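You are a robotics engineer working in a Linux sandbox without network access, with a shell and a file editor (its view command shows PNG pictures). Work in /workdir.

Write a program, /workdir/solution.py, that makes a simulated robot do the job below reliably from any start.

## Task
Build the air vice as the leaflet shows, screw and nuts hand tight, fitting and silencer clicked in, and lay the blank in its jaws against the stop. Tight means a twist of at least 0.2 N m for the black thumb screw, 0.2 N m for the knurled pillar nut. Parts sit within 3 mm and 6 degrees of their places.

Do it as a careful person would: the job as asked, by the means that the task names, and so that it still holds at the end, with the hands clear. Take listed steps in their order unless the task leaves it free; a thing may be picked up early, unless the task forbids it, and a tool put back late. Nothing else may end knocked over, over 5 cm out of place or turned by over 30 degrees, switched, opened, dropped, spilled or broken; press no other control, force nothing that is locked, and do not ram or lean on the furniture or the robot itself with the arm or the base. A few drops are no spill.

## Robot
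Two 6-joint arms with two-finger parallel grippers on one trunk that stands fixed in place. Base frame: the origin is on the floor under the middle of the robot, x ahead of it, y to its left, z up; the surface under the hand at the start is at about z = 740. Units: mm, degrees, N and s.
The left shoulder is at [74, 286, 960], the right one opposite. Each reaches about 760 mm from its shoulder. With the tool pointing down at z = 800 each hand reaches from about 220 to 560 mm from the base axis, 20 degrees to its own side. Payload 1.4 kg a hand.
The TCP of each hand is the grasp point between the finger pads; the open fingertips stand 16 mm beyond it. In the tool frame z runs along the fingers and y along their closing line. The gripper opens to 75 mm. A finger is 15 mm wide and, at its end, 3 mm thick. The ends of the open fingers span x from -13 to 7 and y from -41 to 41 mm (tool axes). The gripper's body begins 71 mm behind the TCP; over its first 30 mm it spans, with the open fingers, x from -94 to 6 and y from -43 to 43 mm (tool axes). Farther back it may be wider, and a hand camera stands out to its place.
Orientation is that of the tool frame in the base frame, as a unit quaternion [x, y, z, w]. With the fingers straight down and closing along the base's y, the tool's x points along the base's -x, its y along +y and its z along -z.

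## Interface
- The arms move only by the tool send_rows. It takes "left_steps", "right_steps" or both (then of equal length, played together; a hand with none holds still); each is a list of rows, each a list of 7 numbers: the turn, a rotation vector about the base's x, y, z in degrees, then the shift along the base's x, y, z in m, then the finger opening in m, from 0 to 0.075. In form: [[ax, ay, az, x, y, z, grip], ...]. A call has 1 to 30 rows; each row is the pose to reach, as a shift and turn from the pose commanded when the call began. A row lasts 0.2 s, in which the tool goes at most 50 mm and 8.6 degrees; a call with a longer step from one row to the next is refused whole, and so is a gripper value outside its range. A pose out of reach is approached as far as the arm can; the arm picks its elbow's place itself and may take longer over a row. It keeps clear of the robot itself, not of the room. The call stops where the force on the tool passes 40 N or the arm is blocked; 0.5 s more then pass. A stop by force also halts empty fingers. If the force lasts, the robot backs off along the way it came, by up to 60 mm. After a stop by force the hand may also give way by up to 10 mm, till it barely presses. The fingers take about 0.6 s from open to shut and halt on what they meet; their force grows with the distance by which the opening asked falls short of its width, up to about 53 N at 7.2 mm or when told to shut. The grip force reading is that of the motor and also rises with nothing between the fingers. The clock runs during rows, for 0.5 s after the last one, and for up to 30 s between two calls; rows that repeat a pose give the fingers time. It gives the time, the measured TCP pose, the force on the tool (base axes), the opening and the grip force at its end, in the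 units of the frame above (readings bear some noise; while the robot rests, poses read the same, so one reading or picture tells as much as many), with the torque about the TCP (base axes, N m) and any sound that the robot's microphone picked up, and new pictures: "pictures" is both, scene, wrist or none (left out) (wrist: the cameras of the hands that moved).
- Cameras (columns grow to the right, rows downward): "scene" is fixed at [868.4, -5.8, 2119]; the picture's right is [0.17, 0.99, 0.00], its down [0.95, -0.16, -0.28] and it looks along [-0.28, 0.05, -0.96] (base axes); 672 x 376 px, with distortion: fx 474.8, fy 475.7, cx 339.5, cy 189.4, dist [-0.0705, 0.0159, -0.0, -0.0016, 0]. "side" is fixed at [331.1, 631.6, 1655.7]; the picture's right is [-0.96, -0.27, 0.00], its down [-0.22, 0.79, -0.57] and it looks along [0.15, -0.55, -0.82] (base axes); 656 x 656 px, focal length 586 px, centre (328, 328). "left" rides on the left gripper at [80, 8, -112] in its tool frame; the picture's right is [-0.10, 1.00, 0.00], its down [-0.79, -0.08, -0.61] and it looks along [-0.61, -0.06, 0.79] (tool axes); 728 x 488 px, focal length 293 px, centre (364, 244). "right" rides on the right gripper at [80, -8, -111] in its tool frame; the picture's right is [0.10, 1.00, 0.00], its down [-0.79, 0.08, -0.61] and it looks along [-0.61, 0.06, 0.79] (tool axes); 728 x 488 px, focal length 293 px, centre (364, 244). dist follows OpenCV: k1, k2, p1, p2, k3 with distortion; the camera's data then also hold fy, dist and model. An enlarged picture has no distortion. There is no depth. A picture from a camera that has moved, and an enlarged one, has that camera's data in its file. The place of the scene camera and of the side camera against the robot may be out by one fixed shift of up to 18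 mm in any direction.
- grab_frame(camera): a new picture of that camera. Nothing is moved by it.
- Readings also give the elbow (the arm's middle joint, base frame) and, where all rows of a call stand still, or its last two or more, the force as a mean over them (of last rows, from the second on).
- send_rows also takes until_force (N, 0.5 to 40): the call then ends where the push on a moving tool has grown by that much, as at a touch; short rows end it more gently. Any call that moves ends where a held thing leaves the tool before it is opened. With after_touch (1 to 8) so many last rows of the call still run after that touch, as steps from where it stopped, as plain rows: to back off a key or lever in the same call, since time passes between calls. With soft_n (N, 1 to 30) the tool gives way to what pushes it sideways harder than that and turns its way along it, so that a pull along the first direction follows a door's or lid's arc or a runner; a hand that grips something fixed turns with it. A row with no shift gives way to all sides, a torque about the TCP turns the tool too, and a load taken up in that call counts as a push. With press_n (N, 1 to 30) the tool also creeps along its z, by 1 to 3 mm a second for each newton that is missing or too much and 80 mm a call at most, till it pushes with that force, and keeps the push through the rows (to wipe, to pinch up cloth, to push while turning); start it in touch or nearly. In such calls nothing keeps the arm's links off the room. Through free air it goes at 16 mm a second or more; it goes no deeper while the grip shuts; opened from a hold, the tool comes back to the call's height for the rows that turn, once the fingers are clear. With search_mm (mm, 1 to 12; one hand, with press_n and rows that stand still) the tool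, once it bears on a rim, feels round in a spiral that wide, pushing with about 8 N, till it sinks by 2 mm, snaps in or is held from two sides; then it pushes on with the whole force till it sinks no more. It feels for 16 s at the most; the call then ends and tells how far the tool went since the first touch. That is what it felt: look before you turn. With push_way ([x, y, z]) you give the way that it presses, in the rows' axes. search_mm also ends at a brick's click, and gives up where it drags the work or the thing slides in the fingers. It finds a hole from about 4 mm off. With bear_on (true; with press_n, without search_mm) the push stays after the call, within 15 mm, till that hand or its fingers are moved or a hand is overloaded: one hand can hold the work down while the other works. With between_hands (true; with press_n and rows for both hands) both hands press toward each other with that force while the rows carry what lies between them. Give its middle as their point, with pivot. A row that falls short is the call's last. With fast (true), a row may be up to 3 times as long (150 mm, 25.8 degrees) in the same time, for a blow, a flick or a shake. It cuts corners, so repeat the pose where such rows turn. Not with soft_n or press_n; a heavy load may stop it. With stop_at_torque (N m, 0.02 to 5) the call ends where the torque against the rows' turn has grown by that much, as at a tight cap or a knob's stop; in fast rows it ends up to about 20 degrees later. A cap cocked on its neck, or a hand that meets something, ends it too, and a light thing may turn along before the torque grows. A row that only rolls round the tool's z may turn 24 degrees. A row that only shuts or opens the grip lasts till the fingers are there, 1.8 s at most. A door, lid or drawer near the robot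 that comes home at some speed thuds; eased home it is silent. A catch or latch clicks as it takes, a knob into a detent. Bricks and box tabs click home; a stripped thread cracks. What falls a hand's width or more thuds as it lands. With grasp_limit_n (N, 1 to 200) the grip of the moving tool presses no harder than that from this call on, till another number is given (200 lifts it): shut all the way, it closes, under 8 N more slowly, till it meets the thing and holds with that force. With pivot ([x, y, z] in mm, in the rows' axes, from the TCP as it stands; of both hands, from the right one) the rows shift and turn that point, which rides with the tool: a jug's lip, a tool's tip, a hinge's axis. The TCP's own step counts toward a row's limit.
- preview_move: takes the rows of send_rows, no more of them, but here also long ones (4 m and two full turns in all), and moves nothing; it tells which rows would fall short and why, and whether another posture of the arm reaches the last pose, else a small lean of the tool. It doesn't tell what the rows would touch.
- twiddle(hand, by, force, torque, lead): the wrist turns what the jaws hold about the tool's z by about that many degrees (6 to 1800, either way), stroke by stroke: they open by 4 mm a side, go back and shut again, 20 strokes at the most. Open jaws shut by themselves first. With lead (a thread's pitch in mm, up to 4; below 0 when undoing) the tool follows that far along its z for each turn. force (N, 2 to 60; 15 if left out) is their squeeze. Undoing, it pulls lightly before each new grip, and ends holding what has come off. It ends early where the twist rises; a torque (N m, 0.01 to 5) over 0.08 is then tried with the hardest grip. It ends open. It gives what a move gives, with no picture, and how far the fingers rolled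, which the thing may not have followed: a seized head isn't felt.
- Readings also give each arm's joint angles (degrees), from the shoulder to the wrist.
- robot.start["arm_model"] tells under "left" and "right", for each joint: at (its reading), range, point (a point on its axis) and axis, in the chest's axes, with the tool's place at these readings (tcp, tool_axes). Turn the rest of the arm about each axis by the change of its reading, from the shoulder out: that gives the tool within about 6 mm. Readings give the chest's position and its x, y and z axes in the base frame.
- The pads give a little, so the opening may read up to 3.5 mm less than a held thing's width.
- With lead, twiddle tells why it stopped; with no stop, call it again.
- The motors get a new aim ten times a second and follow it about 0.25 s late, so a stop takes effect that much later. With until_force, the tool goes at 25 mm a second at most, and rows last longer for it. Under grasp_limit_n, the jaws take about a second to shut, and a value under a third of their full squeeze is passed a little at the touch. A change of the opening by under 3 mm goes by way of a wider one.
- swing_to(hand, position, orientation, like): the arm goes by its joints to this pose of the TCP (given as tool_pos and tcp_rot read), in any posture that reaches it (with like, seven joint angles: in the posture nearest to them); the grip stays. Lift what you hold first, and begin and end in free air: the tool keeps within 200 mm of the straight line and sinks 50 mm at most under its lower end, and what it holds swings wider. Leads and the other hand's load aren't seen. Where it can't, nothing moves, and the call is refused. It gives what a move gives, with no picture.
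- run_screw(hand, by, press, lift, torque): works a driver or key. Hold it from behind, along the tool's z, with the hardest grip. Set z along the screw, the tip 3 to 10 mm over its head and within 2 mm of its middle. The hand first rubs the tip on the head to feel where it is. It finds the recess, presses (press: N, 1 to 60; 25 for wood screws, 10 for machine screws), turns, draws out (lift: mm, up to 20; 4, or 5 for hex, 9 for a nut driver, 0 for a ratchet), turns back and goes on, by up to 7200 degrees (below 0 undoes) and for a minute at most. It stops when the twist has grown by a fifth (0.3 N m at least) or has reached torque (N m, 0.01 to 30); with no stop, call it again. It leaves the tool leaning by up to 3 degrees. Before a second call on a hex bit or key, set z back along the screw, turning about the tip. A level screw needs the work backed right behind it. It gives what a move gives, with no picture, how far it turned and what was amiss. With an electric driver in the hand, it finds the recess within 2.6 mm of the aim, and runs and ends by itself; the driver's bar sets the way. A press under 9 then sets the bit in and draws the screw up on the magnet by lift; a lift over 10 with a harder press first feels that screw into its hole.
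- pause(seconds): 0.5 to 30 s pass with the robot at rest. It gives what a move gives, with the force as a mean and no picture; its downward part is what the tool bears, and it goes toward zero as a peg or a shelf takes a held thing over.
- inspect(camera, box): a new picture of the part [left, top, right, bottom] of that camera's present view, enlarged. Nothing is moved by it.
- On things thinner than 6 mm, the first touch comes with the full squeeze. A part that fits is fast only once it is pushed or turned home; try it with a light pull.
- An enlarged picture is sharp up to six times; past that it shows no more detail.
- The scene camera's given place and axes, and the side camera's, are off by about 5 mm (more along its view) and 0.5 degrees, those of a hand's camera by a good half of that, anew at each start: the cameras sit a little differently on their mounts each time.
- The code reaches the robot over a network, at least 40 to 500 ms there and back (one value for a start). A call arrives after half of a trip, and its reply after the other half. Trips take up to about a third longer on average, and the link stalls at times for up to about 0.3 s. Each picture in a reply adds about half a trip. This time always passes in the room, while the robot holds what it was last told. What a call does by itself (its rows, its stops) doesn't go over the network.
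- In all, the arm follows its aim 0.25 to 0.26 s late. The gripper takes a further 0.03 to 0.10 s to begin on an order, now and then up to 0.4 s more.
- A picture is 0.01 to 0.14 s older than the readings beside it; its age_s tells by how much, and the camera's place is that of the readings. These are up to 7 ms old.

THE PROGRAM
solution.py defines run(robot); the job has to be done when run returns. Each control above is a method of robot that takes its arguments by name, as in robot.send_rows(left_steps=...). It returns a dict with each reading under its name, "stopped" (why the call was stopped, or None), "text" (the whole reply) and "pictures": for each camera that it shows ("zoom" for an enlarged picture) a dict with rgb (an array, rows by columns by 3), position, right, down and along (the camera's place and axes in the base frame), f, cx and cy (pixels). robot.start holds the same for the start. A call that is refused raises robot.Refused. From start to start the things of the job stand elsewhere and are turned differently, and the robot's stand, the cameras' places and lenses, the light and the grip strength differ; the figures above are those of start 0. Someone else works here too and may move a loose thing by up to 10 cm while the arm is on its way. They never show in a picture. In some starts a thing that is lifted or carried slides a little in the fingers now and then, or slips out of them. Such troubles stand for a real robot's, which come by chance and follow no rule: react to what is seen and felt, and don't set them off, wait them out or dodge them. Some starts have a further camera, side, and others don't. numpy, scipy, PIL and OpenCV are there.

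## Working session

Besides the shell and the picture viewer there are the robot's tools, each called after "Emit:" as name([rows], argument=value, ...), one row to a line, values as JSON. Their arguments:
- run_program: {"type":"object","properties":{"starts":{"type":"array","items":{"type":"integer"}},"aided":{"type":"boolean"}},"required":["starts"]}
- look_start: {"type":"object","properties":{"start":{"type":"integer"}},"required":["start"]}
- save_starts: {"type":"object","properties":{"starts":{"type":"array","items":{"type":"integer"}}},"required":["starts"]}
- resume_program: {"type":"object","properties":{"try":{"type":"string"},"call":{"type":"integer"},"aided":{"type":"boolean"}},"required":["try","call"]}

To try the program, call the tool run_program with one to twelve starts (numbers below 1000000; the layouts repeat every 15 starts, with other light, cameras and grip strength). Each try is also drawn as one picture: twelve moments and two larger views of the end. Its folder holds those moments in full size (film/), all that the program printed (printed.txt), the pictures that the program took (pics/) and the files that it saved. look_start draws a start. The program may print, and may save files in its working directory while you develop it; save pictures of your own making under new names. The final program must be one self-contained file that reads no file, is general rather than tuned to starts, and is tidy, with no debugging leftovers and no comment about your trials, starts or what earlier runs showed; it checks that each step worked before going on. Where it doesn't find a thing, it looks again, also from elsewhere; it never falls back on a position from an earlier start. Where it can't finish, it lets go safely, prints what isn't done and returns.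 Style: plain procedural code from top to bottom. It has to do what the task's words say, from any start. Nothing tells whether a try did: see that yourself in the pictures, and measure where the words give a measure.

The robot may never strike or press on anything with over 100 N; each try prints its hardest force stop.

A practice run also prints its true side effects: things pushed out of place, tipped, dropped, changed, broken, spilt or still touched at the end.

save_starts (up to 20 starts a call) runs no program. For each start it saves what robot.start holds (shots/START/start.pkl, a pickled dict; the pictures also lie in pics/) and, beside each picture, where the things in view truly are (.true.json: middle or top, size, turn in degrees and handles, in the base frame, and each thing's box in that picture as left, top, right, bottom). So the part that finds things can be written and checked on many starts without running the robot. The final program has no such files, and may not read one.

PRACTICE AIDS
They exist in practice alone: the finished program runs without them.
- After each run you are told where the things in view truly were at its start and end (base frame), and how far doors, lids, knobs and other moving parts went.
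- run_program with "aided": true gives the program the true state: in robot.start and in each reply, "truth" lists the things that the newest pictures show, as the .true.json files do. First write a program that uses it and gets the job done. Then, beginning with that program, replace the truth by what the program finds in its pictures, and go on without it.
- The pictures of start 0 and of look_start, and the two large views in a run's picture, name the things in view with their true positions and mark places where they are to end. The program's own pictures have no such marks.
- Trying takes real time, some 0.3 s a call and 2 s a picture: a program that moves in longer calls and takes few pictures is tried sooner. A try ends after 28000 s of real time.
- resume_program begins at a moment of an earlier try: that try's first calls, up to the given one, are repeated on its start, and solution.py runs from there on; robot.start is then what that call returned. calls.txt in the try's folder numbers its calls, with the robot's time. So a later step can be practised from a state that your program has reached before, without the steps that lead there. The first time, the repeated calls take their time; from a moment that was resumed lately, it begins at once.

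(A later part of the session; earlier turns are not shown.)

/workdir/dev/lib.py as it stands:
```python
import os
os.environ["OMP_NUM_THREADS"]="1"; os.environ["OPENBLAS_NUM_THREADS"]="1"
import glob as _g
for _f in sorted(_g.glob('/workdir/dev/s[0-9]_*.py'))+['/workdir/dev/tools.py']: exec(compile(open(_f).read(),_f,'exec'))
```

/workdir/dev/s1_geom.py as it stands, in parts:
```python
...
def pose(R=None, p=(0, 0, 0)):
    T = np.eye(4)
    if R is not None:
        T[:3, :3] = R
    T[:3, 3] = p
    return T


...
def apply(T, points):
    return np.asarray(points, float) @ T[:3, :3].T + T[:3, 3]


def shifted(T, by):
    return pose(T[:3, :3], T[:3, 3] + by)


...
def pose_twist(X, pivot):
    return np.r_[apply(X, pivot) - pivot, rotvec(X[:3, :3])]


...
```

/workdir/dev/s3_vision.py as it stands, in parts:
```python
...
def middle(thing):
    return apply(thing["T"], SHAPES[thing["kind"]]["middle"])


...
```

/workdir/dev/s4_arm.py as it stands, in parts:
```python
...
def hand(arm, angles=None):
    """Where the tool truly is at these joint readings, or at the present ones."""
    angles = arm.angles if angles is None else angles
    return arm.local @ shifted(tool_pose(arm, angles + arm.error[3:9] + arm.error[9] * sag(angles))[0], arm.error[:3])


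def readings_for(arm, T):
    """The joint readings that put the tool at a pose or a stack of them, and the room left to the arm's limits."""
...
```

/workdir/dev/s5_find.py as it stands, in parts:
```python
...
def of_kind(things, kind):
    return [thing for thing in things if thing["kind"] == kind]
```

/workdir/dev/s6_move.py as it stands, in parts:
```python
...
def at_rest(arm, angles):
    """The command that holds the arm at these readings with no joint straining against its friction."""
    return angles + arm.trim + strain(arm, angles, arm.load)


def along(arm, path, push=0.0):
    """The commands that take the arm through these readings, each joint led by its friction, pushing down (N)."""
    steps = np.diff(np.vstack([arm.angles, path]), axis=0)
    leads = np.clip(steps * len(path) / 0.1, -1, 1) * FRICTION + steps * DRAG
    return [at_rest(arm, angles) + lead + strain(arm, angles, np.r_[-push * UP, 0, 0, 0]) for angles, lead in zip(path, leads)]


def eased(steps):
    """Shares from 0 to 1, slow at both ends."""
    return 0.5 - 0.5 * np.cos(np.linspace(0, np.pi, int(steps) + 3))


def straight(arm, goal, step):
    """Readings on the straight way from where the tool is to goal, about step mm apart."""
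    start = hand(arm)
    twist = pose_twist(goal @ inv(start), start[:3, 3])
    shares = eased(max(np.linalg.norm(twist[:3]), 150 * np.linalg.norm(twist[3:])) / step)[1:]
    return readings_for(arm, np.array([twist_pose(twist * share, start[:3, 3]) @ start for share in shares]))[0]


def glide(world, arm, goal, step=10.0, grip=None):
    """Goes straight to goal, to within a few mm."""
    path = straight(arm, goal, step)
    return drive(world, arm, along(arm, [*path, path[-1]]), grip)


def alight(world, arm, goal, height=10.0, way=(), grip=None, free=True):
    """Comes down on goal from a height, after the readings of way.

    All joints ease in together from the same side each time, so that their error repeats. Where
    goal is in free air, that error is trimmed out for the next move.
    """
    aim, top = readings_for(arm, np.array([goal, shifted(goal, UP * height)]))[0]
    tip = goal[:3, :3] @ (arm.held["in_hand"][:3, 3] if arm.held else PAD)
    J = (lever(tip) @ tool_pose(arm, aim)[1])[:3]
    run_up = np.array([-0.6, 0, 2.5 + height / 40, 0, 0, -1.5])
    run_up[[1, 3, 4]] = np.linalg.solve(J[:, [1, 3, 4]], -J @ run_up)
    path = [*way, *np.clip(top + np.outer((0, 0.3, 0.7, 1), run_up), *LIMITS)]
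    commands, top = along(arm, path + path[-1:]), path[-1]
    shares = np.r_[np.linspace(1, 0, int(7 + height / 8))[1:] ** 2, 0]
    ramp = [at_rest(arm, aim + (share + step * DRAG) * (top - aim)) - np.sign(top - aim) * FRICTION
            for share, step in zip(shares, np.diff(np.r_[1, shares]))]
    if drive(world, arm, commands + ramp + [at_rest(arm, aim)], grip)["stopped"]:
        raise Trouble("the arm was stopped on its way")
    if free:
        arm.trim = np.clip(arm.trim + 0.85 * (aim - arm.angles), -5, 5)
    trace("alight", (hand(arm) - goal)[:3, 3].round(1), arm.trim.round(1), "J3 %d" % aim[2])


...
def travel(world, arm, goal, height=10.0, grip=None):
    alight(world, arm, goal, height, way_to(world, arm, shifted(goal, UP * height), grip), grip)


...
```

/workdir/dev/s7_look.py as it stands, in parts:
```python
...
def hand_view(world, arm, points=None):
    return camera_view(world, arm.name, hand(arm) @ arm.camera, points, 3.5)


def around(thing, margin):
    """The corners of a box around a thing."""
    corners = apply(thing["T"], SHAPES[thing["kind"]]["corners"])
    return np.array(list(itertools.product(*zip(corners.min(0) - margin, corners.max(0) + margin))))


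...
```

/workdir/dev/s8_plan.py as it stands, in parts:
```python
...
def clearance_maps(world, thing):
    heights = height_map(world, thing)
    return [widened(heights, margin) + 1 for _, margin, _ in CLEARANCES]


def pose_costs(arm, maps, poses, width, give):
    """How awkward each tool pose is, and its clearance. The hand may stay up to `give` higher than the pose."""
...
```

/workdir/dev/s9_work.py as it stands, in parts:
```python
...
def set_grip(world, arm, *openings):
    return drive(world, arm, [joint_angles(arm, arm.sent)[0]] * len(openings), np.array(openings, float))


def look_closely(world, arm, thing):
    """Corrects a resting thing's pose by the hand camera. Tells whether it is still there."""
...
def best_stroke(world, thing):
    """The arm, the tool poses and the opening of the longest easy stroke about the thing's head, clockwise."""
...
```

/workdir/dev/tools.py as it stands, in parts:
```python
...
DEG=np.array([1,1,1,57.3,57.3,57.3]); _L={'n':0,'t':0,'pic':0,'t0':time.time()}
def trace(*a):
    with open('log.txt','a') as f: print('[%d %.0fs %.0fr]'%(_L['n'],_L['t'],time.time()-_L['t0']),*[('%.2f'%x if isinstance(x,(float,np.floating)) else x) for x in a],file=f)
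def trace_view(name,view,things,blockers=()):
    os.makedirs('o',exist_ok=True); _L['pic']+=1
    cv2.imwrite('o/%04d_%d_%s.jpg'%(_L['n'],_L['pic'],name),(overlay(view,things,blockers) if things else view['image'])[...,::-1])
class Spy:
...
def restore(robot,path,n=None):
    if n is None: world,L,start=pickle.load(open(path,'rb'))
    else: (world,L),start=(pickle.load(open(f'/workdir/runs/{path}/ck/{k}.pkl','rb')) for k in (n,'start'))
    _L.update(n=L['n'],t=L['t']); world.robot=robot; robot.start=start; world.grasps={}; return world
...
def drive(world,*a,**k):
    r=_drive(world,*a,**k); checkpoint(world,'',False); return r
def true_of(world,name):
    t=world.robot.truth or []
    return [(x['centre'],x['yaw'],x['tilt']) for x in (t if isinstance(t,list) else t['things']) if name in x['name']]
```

```bash
cd /workdir; W=400 dev/L | tail -n 45
```

```text
025_start12
[178 437s 155r] turned 23 25.70 28.30 [-0.04 -3.55 12.48 -1.02 -0.89 -2.26] [0.07, 0.12, 0.04] [-12.5, -1.6, 0.7]
[179 437s 156r] [([585.0, 216.0, 788.0], -95.0, 0)]
[180 443s 162r] turned 23 25.70 28.40 [-0.94 -1.2 3.49 -0.13 -0.1 -1.83] [0.1, 0.36, 0.08] [-7.7, -1.0, -0.6]
[181 443s 163r] [([585.0, 216.0, 787.0], 112.0, 0)]
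[182 450s 168r] turned 23 26.10 28.80 [-1.7 -0.47 -0.13 0.11 0.06 -2.34] [0.09, 0.16, 0.07] [-13.3, -2.4, 1.1]
[183 450s 169r] [([585.0, 216.0, 787.0], -38.0, 0)]
[184 456s 175r] turned 23 25.70 28.40 [-1.43 -0.32 2.34 -0.1 -0.01 -2.17] [0.17, 0.15, 0.09] [-13.4, -2.1, -0.3]
[185 456s 176r] [([585.0, 216.0, 786.0], 171.0, 0)]
[186 462s 183r] turned 23 25.70 32.80 [-1.3 -0.76 0.43 0.09 -0.05 -2.11] [0.13, 0.3, 0.09] [-9.1, -1.7, -0.6]
[187 462s 184r] [([585.0, 216.0, 786.0], 20.0, 0)]
[188 468s 191r] turned 23 25.70 34.10 [-0.96 -0.61 2.44 -0.09 0.04 -2.21] [0.09, 0.24, 0.07] [-8.7, -2.3, 0.4]
[189 468s 192r] [([585.0, 216.0, 785.0], -132.0, 0)]
[190 474s 198r] turned 23 25.70 33.40 [-1.41 -2.68 3.04 -0.51 0.17 -0.84] [0.13, 0.09, 0.41] [-13.2, -2.0, 0.7]
[191 474s 199r] [([585.0, 216.0, 785.0], 133.0, 0)]
[192 480s 203r] turned 23 25.70 32.80 [-1.31 2.1 2.28 0.01 0.3 -0.56] [0.07, 0.11, 0.38] [-4.4, -1.7, -0.5]
[193 480s 204r] [([585.0, 216.0, 785.0], 132.0, 0)]
[194 486s 208r] turned 24 25.70 22.30 [-1.98 2.16 2.34 0.25 0.33 -1.05] [0.05, 0.09, 0.29] [-14.4, -2.4, -0.9]
[195 486s 209r] [([585.0, 216.0, 785.0], 131.0, 0)]
[196 492s 213r] turned 22 25.70 34.80 [-1.54 0.69 2.72 -0.24 0.07 -1.58] [0.07, 0.06, 0.24] [-13.2, -2.1, 0.2]
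[197 492s 214r] [([585.0, 216.0, 785.0], 126.0, 0)]
[198 497s 217r] STOPPED stopped in row 20 (left hand): the held thing left the tool; the commanded pose is now the measured one
[198 497s 217r] turned 21 21.10 0.10 [12.63 -3.23 10.55 -1.82 -1.78 75.55] [0.01, 0.02, -0.04] [-3.7, 1.9, -1.5]
[199 497s 217r] [([585.0, 216.0, 785.0], 126.0, 0)]
[199 497s 217r] ['stopped', 'text', 'time_s', 'left_tool_pos', 'left_tcp_rot', 'left_force', 'left_moment', 'left_opening', 'left_finger_force', 'left_joint angles', 'left_elbow', 'right_tool_pos', 'right_tcp_rot', 'right_force', 'right_moment', 'right_opening', 'right_finger_force', 'right_joint angles', 'right_elbow', "left joints allow a turn about the tool's z of", 'chest position', 'chest axe
```

```bash
cd /workdir/dev
cat > ../solution.py <<'E'
import sys
sys.path.insert(0,'/workdir/dev')
from lib import *
def run(robot):
    world=restore(Spy(robot),'024_start12',177)
    th=max(of_kind(world.things,'keeper'),key=lambda t:t['T'][0,3]); arm=world.arms[0]
    maps=clearance_maps(world,th); top=apply(th['T'],(0,0,10)); b=np.degrees(np.arctan2(*(top-arm.shoulder)[1::-1]))
    O=list(itertools.product(range(-30,31,10),range(20,71,5),range(-105,106,15)))
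    P=np.array([pose(R,top-R@(0,0,15)+UP*(6*abs(R[2,0])+2.7*abs(R[2,1]))) for R in [rz(b+y)@ry(-t)@DOWN@rz(r) for y,t,r in O]])
    c=pose_costs(arm,maps,P,0,2.0)[0]+[t/20 for _,t,_ in O]; i=c.argmin(); G=P[i]; trace(O[i],c[i],readings_for(arm,G))
    travel(world,arm,shifted(G,UP*15),10,0)
    look_closely(world,arm,th); trace(true_of(world,'keeper'))
    alight(world,arm,shifted(G,-UP*1),free=False)
    d=-rz(b)[:,0]
    for push in (4,8):
        A=straight(arm,shifted(G,d*25),4); G=shifted(G,d*25)
        c=along(arm,[arm.angles,*A,A[-1]],push); drive(world,arm,c); trace('drag',push,(hand(arm)-G)[:3,3],world.reply['left_force'])
        trace_view('d',hand_view(world,arm),[]); trace(true_of(world,'keeper'))
    glide(world,arm,shifted(hand(arm),UP*30),8)
    th=of_kind(world.things,'screw')[0]; th['T'][2,3]=TABLE+12
    arm,P,op=best_stroke(world,th); P=P@pose(p=(0,0,4)); A=readings_for(arm,P)[0]; A0=A; A=A[np.rint(eased(len(A)/4.2)*(len(A)-1)).astype(int)]
    travel(world,arm,shifted(P[15],UP*25),20,op); alight(world,arm,P[15],20)
    for i in range(9):
        back=list(A[::-1][1:]) if i else list(A0[15::-3])
        path=[arm.angles]+back+[A[0]]+list(A[1:])+[A[-1]]
        try: drive(world,arm,along(arm,path),np.array([op]*(1+len(back))+[23.5]*(len(A)+1)))
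        except Exception as e: trace(str(e)); A=A0[np.rint(eased(len(A0)/3.4)*(len(A0)-1)).astype(int)]; continue
        r=world.reply
        trace('turned',arm.opening,r[arm.name+'_finger_force'],pose_twist(hand(arm)@inv(hand(arm,A[-1])),middle(th))*DEG,r[arm.name+'_moment'],r[arm.name+'_force'])
        if r[arm.name+'_moment'][2]>.2: break
    drive(world,arm,along(arm,[arm.angles]+list(A0[:10:-3])+[A0[10]]*2),op); set_grip(world,arm,0,0)
    for k in (11,12,13,14,15,16):
        drive(world,arm,along(arm,[A0[k]]*2)); r=world.reply; hand_view(world,arm,around(th,15))
        trace('tight',pose_twist(hand(arm)@inv(hand(arm,A0[k])),middle(th))*DEG,r[arm.name+'_moment'],r[arm.name+'_force'],true_of(world,'screw'))
E
```

```text
(no output)
```

Emit:
resume_program(try="024_start12", call=177, aided=true)

```text
start 12: the program crashed; ended at 437 s after 1 calls; force stops 0; side effects: vice screw is still touched; picture: runs/026_start12/film.png
truly, at the start (base frame, mm): short dowel pin middle [400.0, 61.0, 755.0], turned 158.0 degrees; short dowel pin middle [488.0, 35.0, 755.0], turned -15.0 degrees; fixed jaw middle [467.0, 218.0, 756.0], turned 143.0 degrees; sliding jaw middle [564.0, 458.0, 756.0], turned -68.0 degrees; keeper strip middle [432.0, 430.0, 745.0], turned -67.0 degrees; stepped soft jaw middle [541.0, 317.0, 760.0], turned -1.0 degrees; keeper strip middle [746.0, 103.0, 745.0], turned -14.0 degrees; stepped soft jaw middle [688.0, 296.0, 760.0], turned -150.0 degrees; air cylinder middle [638.0, -175.0, 761.0], turned -77.0 degrees; rod guard middle [753.0, -144.0, 758.0], turned 176.0 degrees; orange tipped stop pin middle [457.0, -183.0, 777.0], turned -90.0 degrees; trial blank middle [620.0, -344.0, 750.0], turned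 -146.0 degrees; black thumb screw middle [508.0, -393.0, 773.0], turned 143.0 degrees; knurled pillar nut middle [490.0, -36.0, 758.0], turned 152.0 degrees; knurled pillar nut middle [513.0, -147.0, 774.0], turned -90.0 degrees; knurled pillar nut middle [492.0, -193.0, 774.0], turned -171.0 degrees
truly, at the end (base frame, mm): fixed jaw middle [601.0, 207.0, 778.0], turned -93.0 degrees; sliding jaw middle [564.0, 458.0, 756.0], turned -68.0 degrees; keeper strip middle [432.0, 430.0, 745.0], turned -67.0 degrees; stepped soft jaw middle [541.0, 317.0, 760.0], turned -1.0 degrees; keeper strip middle [746.0, 103.0, 745.0], turned -14.0 degrees; stepped soft jaw middle [688.0, 296.0, 760.0], turned -150.0 degrees; air cylinder middle [638.0, -175.0, 761.0], turned -77.0 degrees; rod guard middle [753.0, -144.0, 758.0], turned 176.0 degrees; orange tipped stop pin middle [457.0, -183.0, 777.0], turned -90.0 degrees; trial blank middle [620.0, -344.0, 750.0], turned -146.0 degrees; black thumb screw middle [601.0, 212.0, 788.0], turned 66.0 degrees; knurled pillar nut middle [490.0, -36.0, 758.0], turned 152.0 degrees; knurled pillar nut middle [513.0, -147.0, 774.0], turned -90.0 degrees; knurled pillar nut middle [492.0, -193.0, 774.0], turned -171.0 degrees; knurled pillar nut middle [518.0, -296.0, 774.0], turned 28.0 degrees; blue air fitting middle [393.0, -106.0, 753.0], turned 173.0 degrees
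Traceback (most recent call last):
  File "solution.py", line 11, in run
    travel(world,arm,shifted(G,UP*15),10,0)
    ~~~~~~^^^^^^^^^^^^^^^^^^^^^^^^^^^^^^^^^
  File "/workdir/dev/s6_move.py", line 190, in travel
    alight(world, arm, goal, height, way_to(world, arm, shifted(goal, UP * height), grip), grip)
    ~~~~~~^^^^^^^^^^^^^^^^^^^^^^^^^^^^^^^^^^^^^^^^^^^^^^^^^^^^^^^^^^^^^^^^^^^^^^^^^^^^^^^^^^^^^^
  File "/workdir/dev/s6_move.py", line 147, in alight
    raise Trouble("the arm was stopped on its way")
lib.Trouble: the arm was stopped on its way
```

```bash
cd /workdir; W=400 dev/L | tail -n 45
```

```text
026_start12
[177 433s 2r] (0, 50, -105) 3.39 (array([-11.24, 75.75, 54.69, -3.85, 5.36, -106.54]), np.float64(8.455248514937793))
[178 436s 7r] STOPPED stopped in row 13 (left hand): the arm was blocked; the commanded pose is now the measured one
```

```bash
cd /workdir/dev
python3 - <<'E'
s=open('s6_move.py').read()
s=s.replace('''    if drive(world, arm, commands + ramp + [at_rest(arm, aim)], grip)["stopped"]:''','''    commands += ramp + [at_rest(arm, aim)]
    grips = np.where(np.arange(len(commands)) < len(way) // 2, arm.grip, arm.grip if grip is None else grip)
    if drive(world, arm, commands, grips)["stopped"]:''')
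open('s6_move.py','w').write(s)
E
```

```text
(no output)
```

Emit:
resume_program(try="024_start12", call=177, aided=true)

```text
start 12: the program crashed; ended at 465 s after 21 calls; force stops 0; side effects: none; picture: runs/027_start12/film.png
truly, at the start (base frame, mm): short dowel pin middle [400.0, 61.0, 755.0], turned 158.0 degrees; short dowel pin middle [488.0, 35.0, 755.0], turned -15.0 degrees; fixed jaw middle [467.0, 218.0, 756.0], turned 143.0 degrees; sliding jaw middle [564.0, 458.0, 756.0], turned -68.0 degrees; keeper strip middle [432.0, 430.0, 745.0], turned -67.0 degrees; stepped soft jaw middle [541.0, 317.0, 760.0], turned -1.0 degrees; keeper strip middle [746.0, 103.0, 745.0], turned -14.0 degrees; stepped soft jaw middle [688.0, 296.0, 760.0], turned -150.0 degrees; air cylinder middle [638.0, -175.0, 761.0], turned -77.0 degrees; rod guard middle [753.0, -144.0, 758.0], turned 176.0 degrees; orange tipped stop pin middle [457.0, -183.0, 777.0], turned -90.0 degrees; trial blank middle [620.0, -344.0, 750.0], turned -146.0 degrees; black thumb screw middle [508.0, -393.0, 773.0], turned 143.0 degrees; knurled pillar nut middle [490.0, -36.0, 758.0], turned 152.0 degrees; knurled pillar nut middle [513.0, -147.0, 774.0], turned -90.0 degrees; knurled pillar nut middle [492.0, -193.0, 774.0], turned -171.0 degrees
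truly, at the end (base frame, mm): fixed jaw middle [577.0, 212.0, 778.0], turned -90.0 degrees; sliding jaw middle [564.0, 458.0, 756.0], turned -68.0 degrees; keeper strip middle [432.0, 430.0, 745.0], turned -67.0 degrees; stepped soft jaw middle [541.0, 317.0, 760.0], turned -1.0 degrees; keeper strip middle [692.0, 57.0, 745.0], turned -18.0 degrees; stepped soft jaw middle [688.0, 296.0, 760.0], turned -150.0 degrees; air cylinder middle [638.0, -175.0, 761.0], turned -77.0 degrees; rod guard middle [753.0, -144.0, 758.0], turned 176.0 degrees; orange tipped stop pin middle [457.0, -183.0, 777.0], turned -90.0 degrees; trial blank middle [620.0, -344.0, 750.0], turned -146.0 degrees; black thumb screw middle [578.0, 217.0, 788.0], turned 58.0 degrees; knurled pillar nut middle [490.0, -36.0, 758.0], turned 152.0 degrees; knurled pillar nut middle [513.0, -147.0, 774.0], turned -90.0 degrees; knurled pillar nut middle [492.0, -193.0, 774.0], turned -171.0 degrees; knurled pillar nut middle [518.0, -296.0, 774.0], turned 28.0 degrees; blue air fitting middle [393.0, -106.0, 753.0], turned 173.0 degrees
Traceback (most recent call last):
  File "solution.py", line 31, in run
    drive(world,arm,along(arm,[arm.angles]+list(A0[:10:-3])+[A0[10]]*2),op); set_grip(world,arm,0,0)
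    ~~~~~^^^^^^^^^^^^^^^^^^^^^^^^^^^^^^^^^^^^^^^^^^^^^^^^^^^^^^^^^^^^^^^^^^
  File "/workdir/dev/tools.py", line 89, in drive
    r=_drive(world,*a,**k); checkpoint(world,'',False); return r
  File "/workdir/dev/s6_move.py", line 91, in drive
    reply = take(world, world.robot.send_rows(**{arm.name + "_steps": rows}, fast=True, **options))
                        ~~~~~~~~~~~~~~~~~~~~~^^^^^^^^^^^^^^^^^^^^^^^^^^^^^^^^^^^^^^^^^^^^^^^^^^^^^
  File "/workdir/dev/tools.py", line 71, in f
    r=getattr(s.r,k)(**kw); _L['n']+=1; _L['t']=r.get('time_s',_L['t'])
Refused: row 2 steps farther than a row can; nothing moved
```

```bash
cd /workdir; W=400 dev/L | tail -n 45
```

```text
027_start12
[177 433s 2r] (0, 50, -105) 3.39 (array([-11.24, 75.75, 54.69, -3.85, 5.36, -106.54]), np.float64(8.455248514937793))
[178 440s 5r] alight [4.5 -0.7 8.5] [0.1 0.1 0.2 -0.2 0.1 -0. ] J3 55
[179 440s 6r] closely keeper 0.08 378 [-1.24 0.26 0.59 -0.2 0.03 0.77]
[179 440s 6r] [([432.0, 430.0, 745.0], -67.0, 0), ([692.0, 57.0, 745.0], -18.0, 0)]
[180 444s 8r] alight [0.2 0.5 1.5] [0.1 0.1 0.2 -0.2 0.1 -0. ] J3 54
[181 446s 11r] drag 4 [1.11 -2.24 -2.67] [2.4, -0.7, 0.8]
[182 446s 12r] [([432.0, 430.0, 745.0], -67.0, 0), ([692.0, 57.0, 745.0], -18.0, 0)]
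[183 450s 16r] drag 8 [7.21 -1.99 -0.41] [10.6, -2.5, 0.4]
[184 450s 17r] [([432.0, 430.0, 745.0], -67.0, 0), ([692.0, 57.0, 745.0], -18.0, 0)]
[187 459s 24r] alight [1.4 -0.2 -0.5] [0.1 0. 0.1 0.3 -0.1 0.1] J3 80
[188 463s 25r] alight [-0.1 0.2 -0.1] [0.1 0. -0. 0.4 -0.1 0. ] J3 82
[188 463s 25r] row 12 steps farther than a row can; nothing moved
[188 463s 25r] row 2 steps farther than a row can; nothing moved
[188 463s 26r] row 2 steps farther than a row can; nothing moved
[188 463s 26r] row 2 steps farther than a row can; nothing moved
[188 463s 26r] row 2 steps farther than a row can; nothing moved
[188 463s 26r] row 2 steps farther than a row can; nothing moved
[188 463s 26r] row 2 steps farther than a row can; nothing moved
[188 463s 26r] row 2 steps farther than a row can; nothing moved
[188 463s 27r] row 2 steps farther than a row can; nothing moved
```

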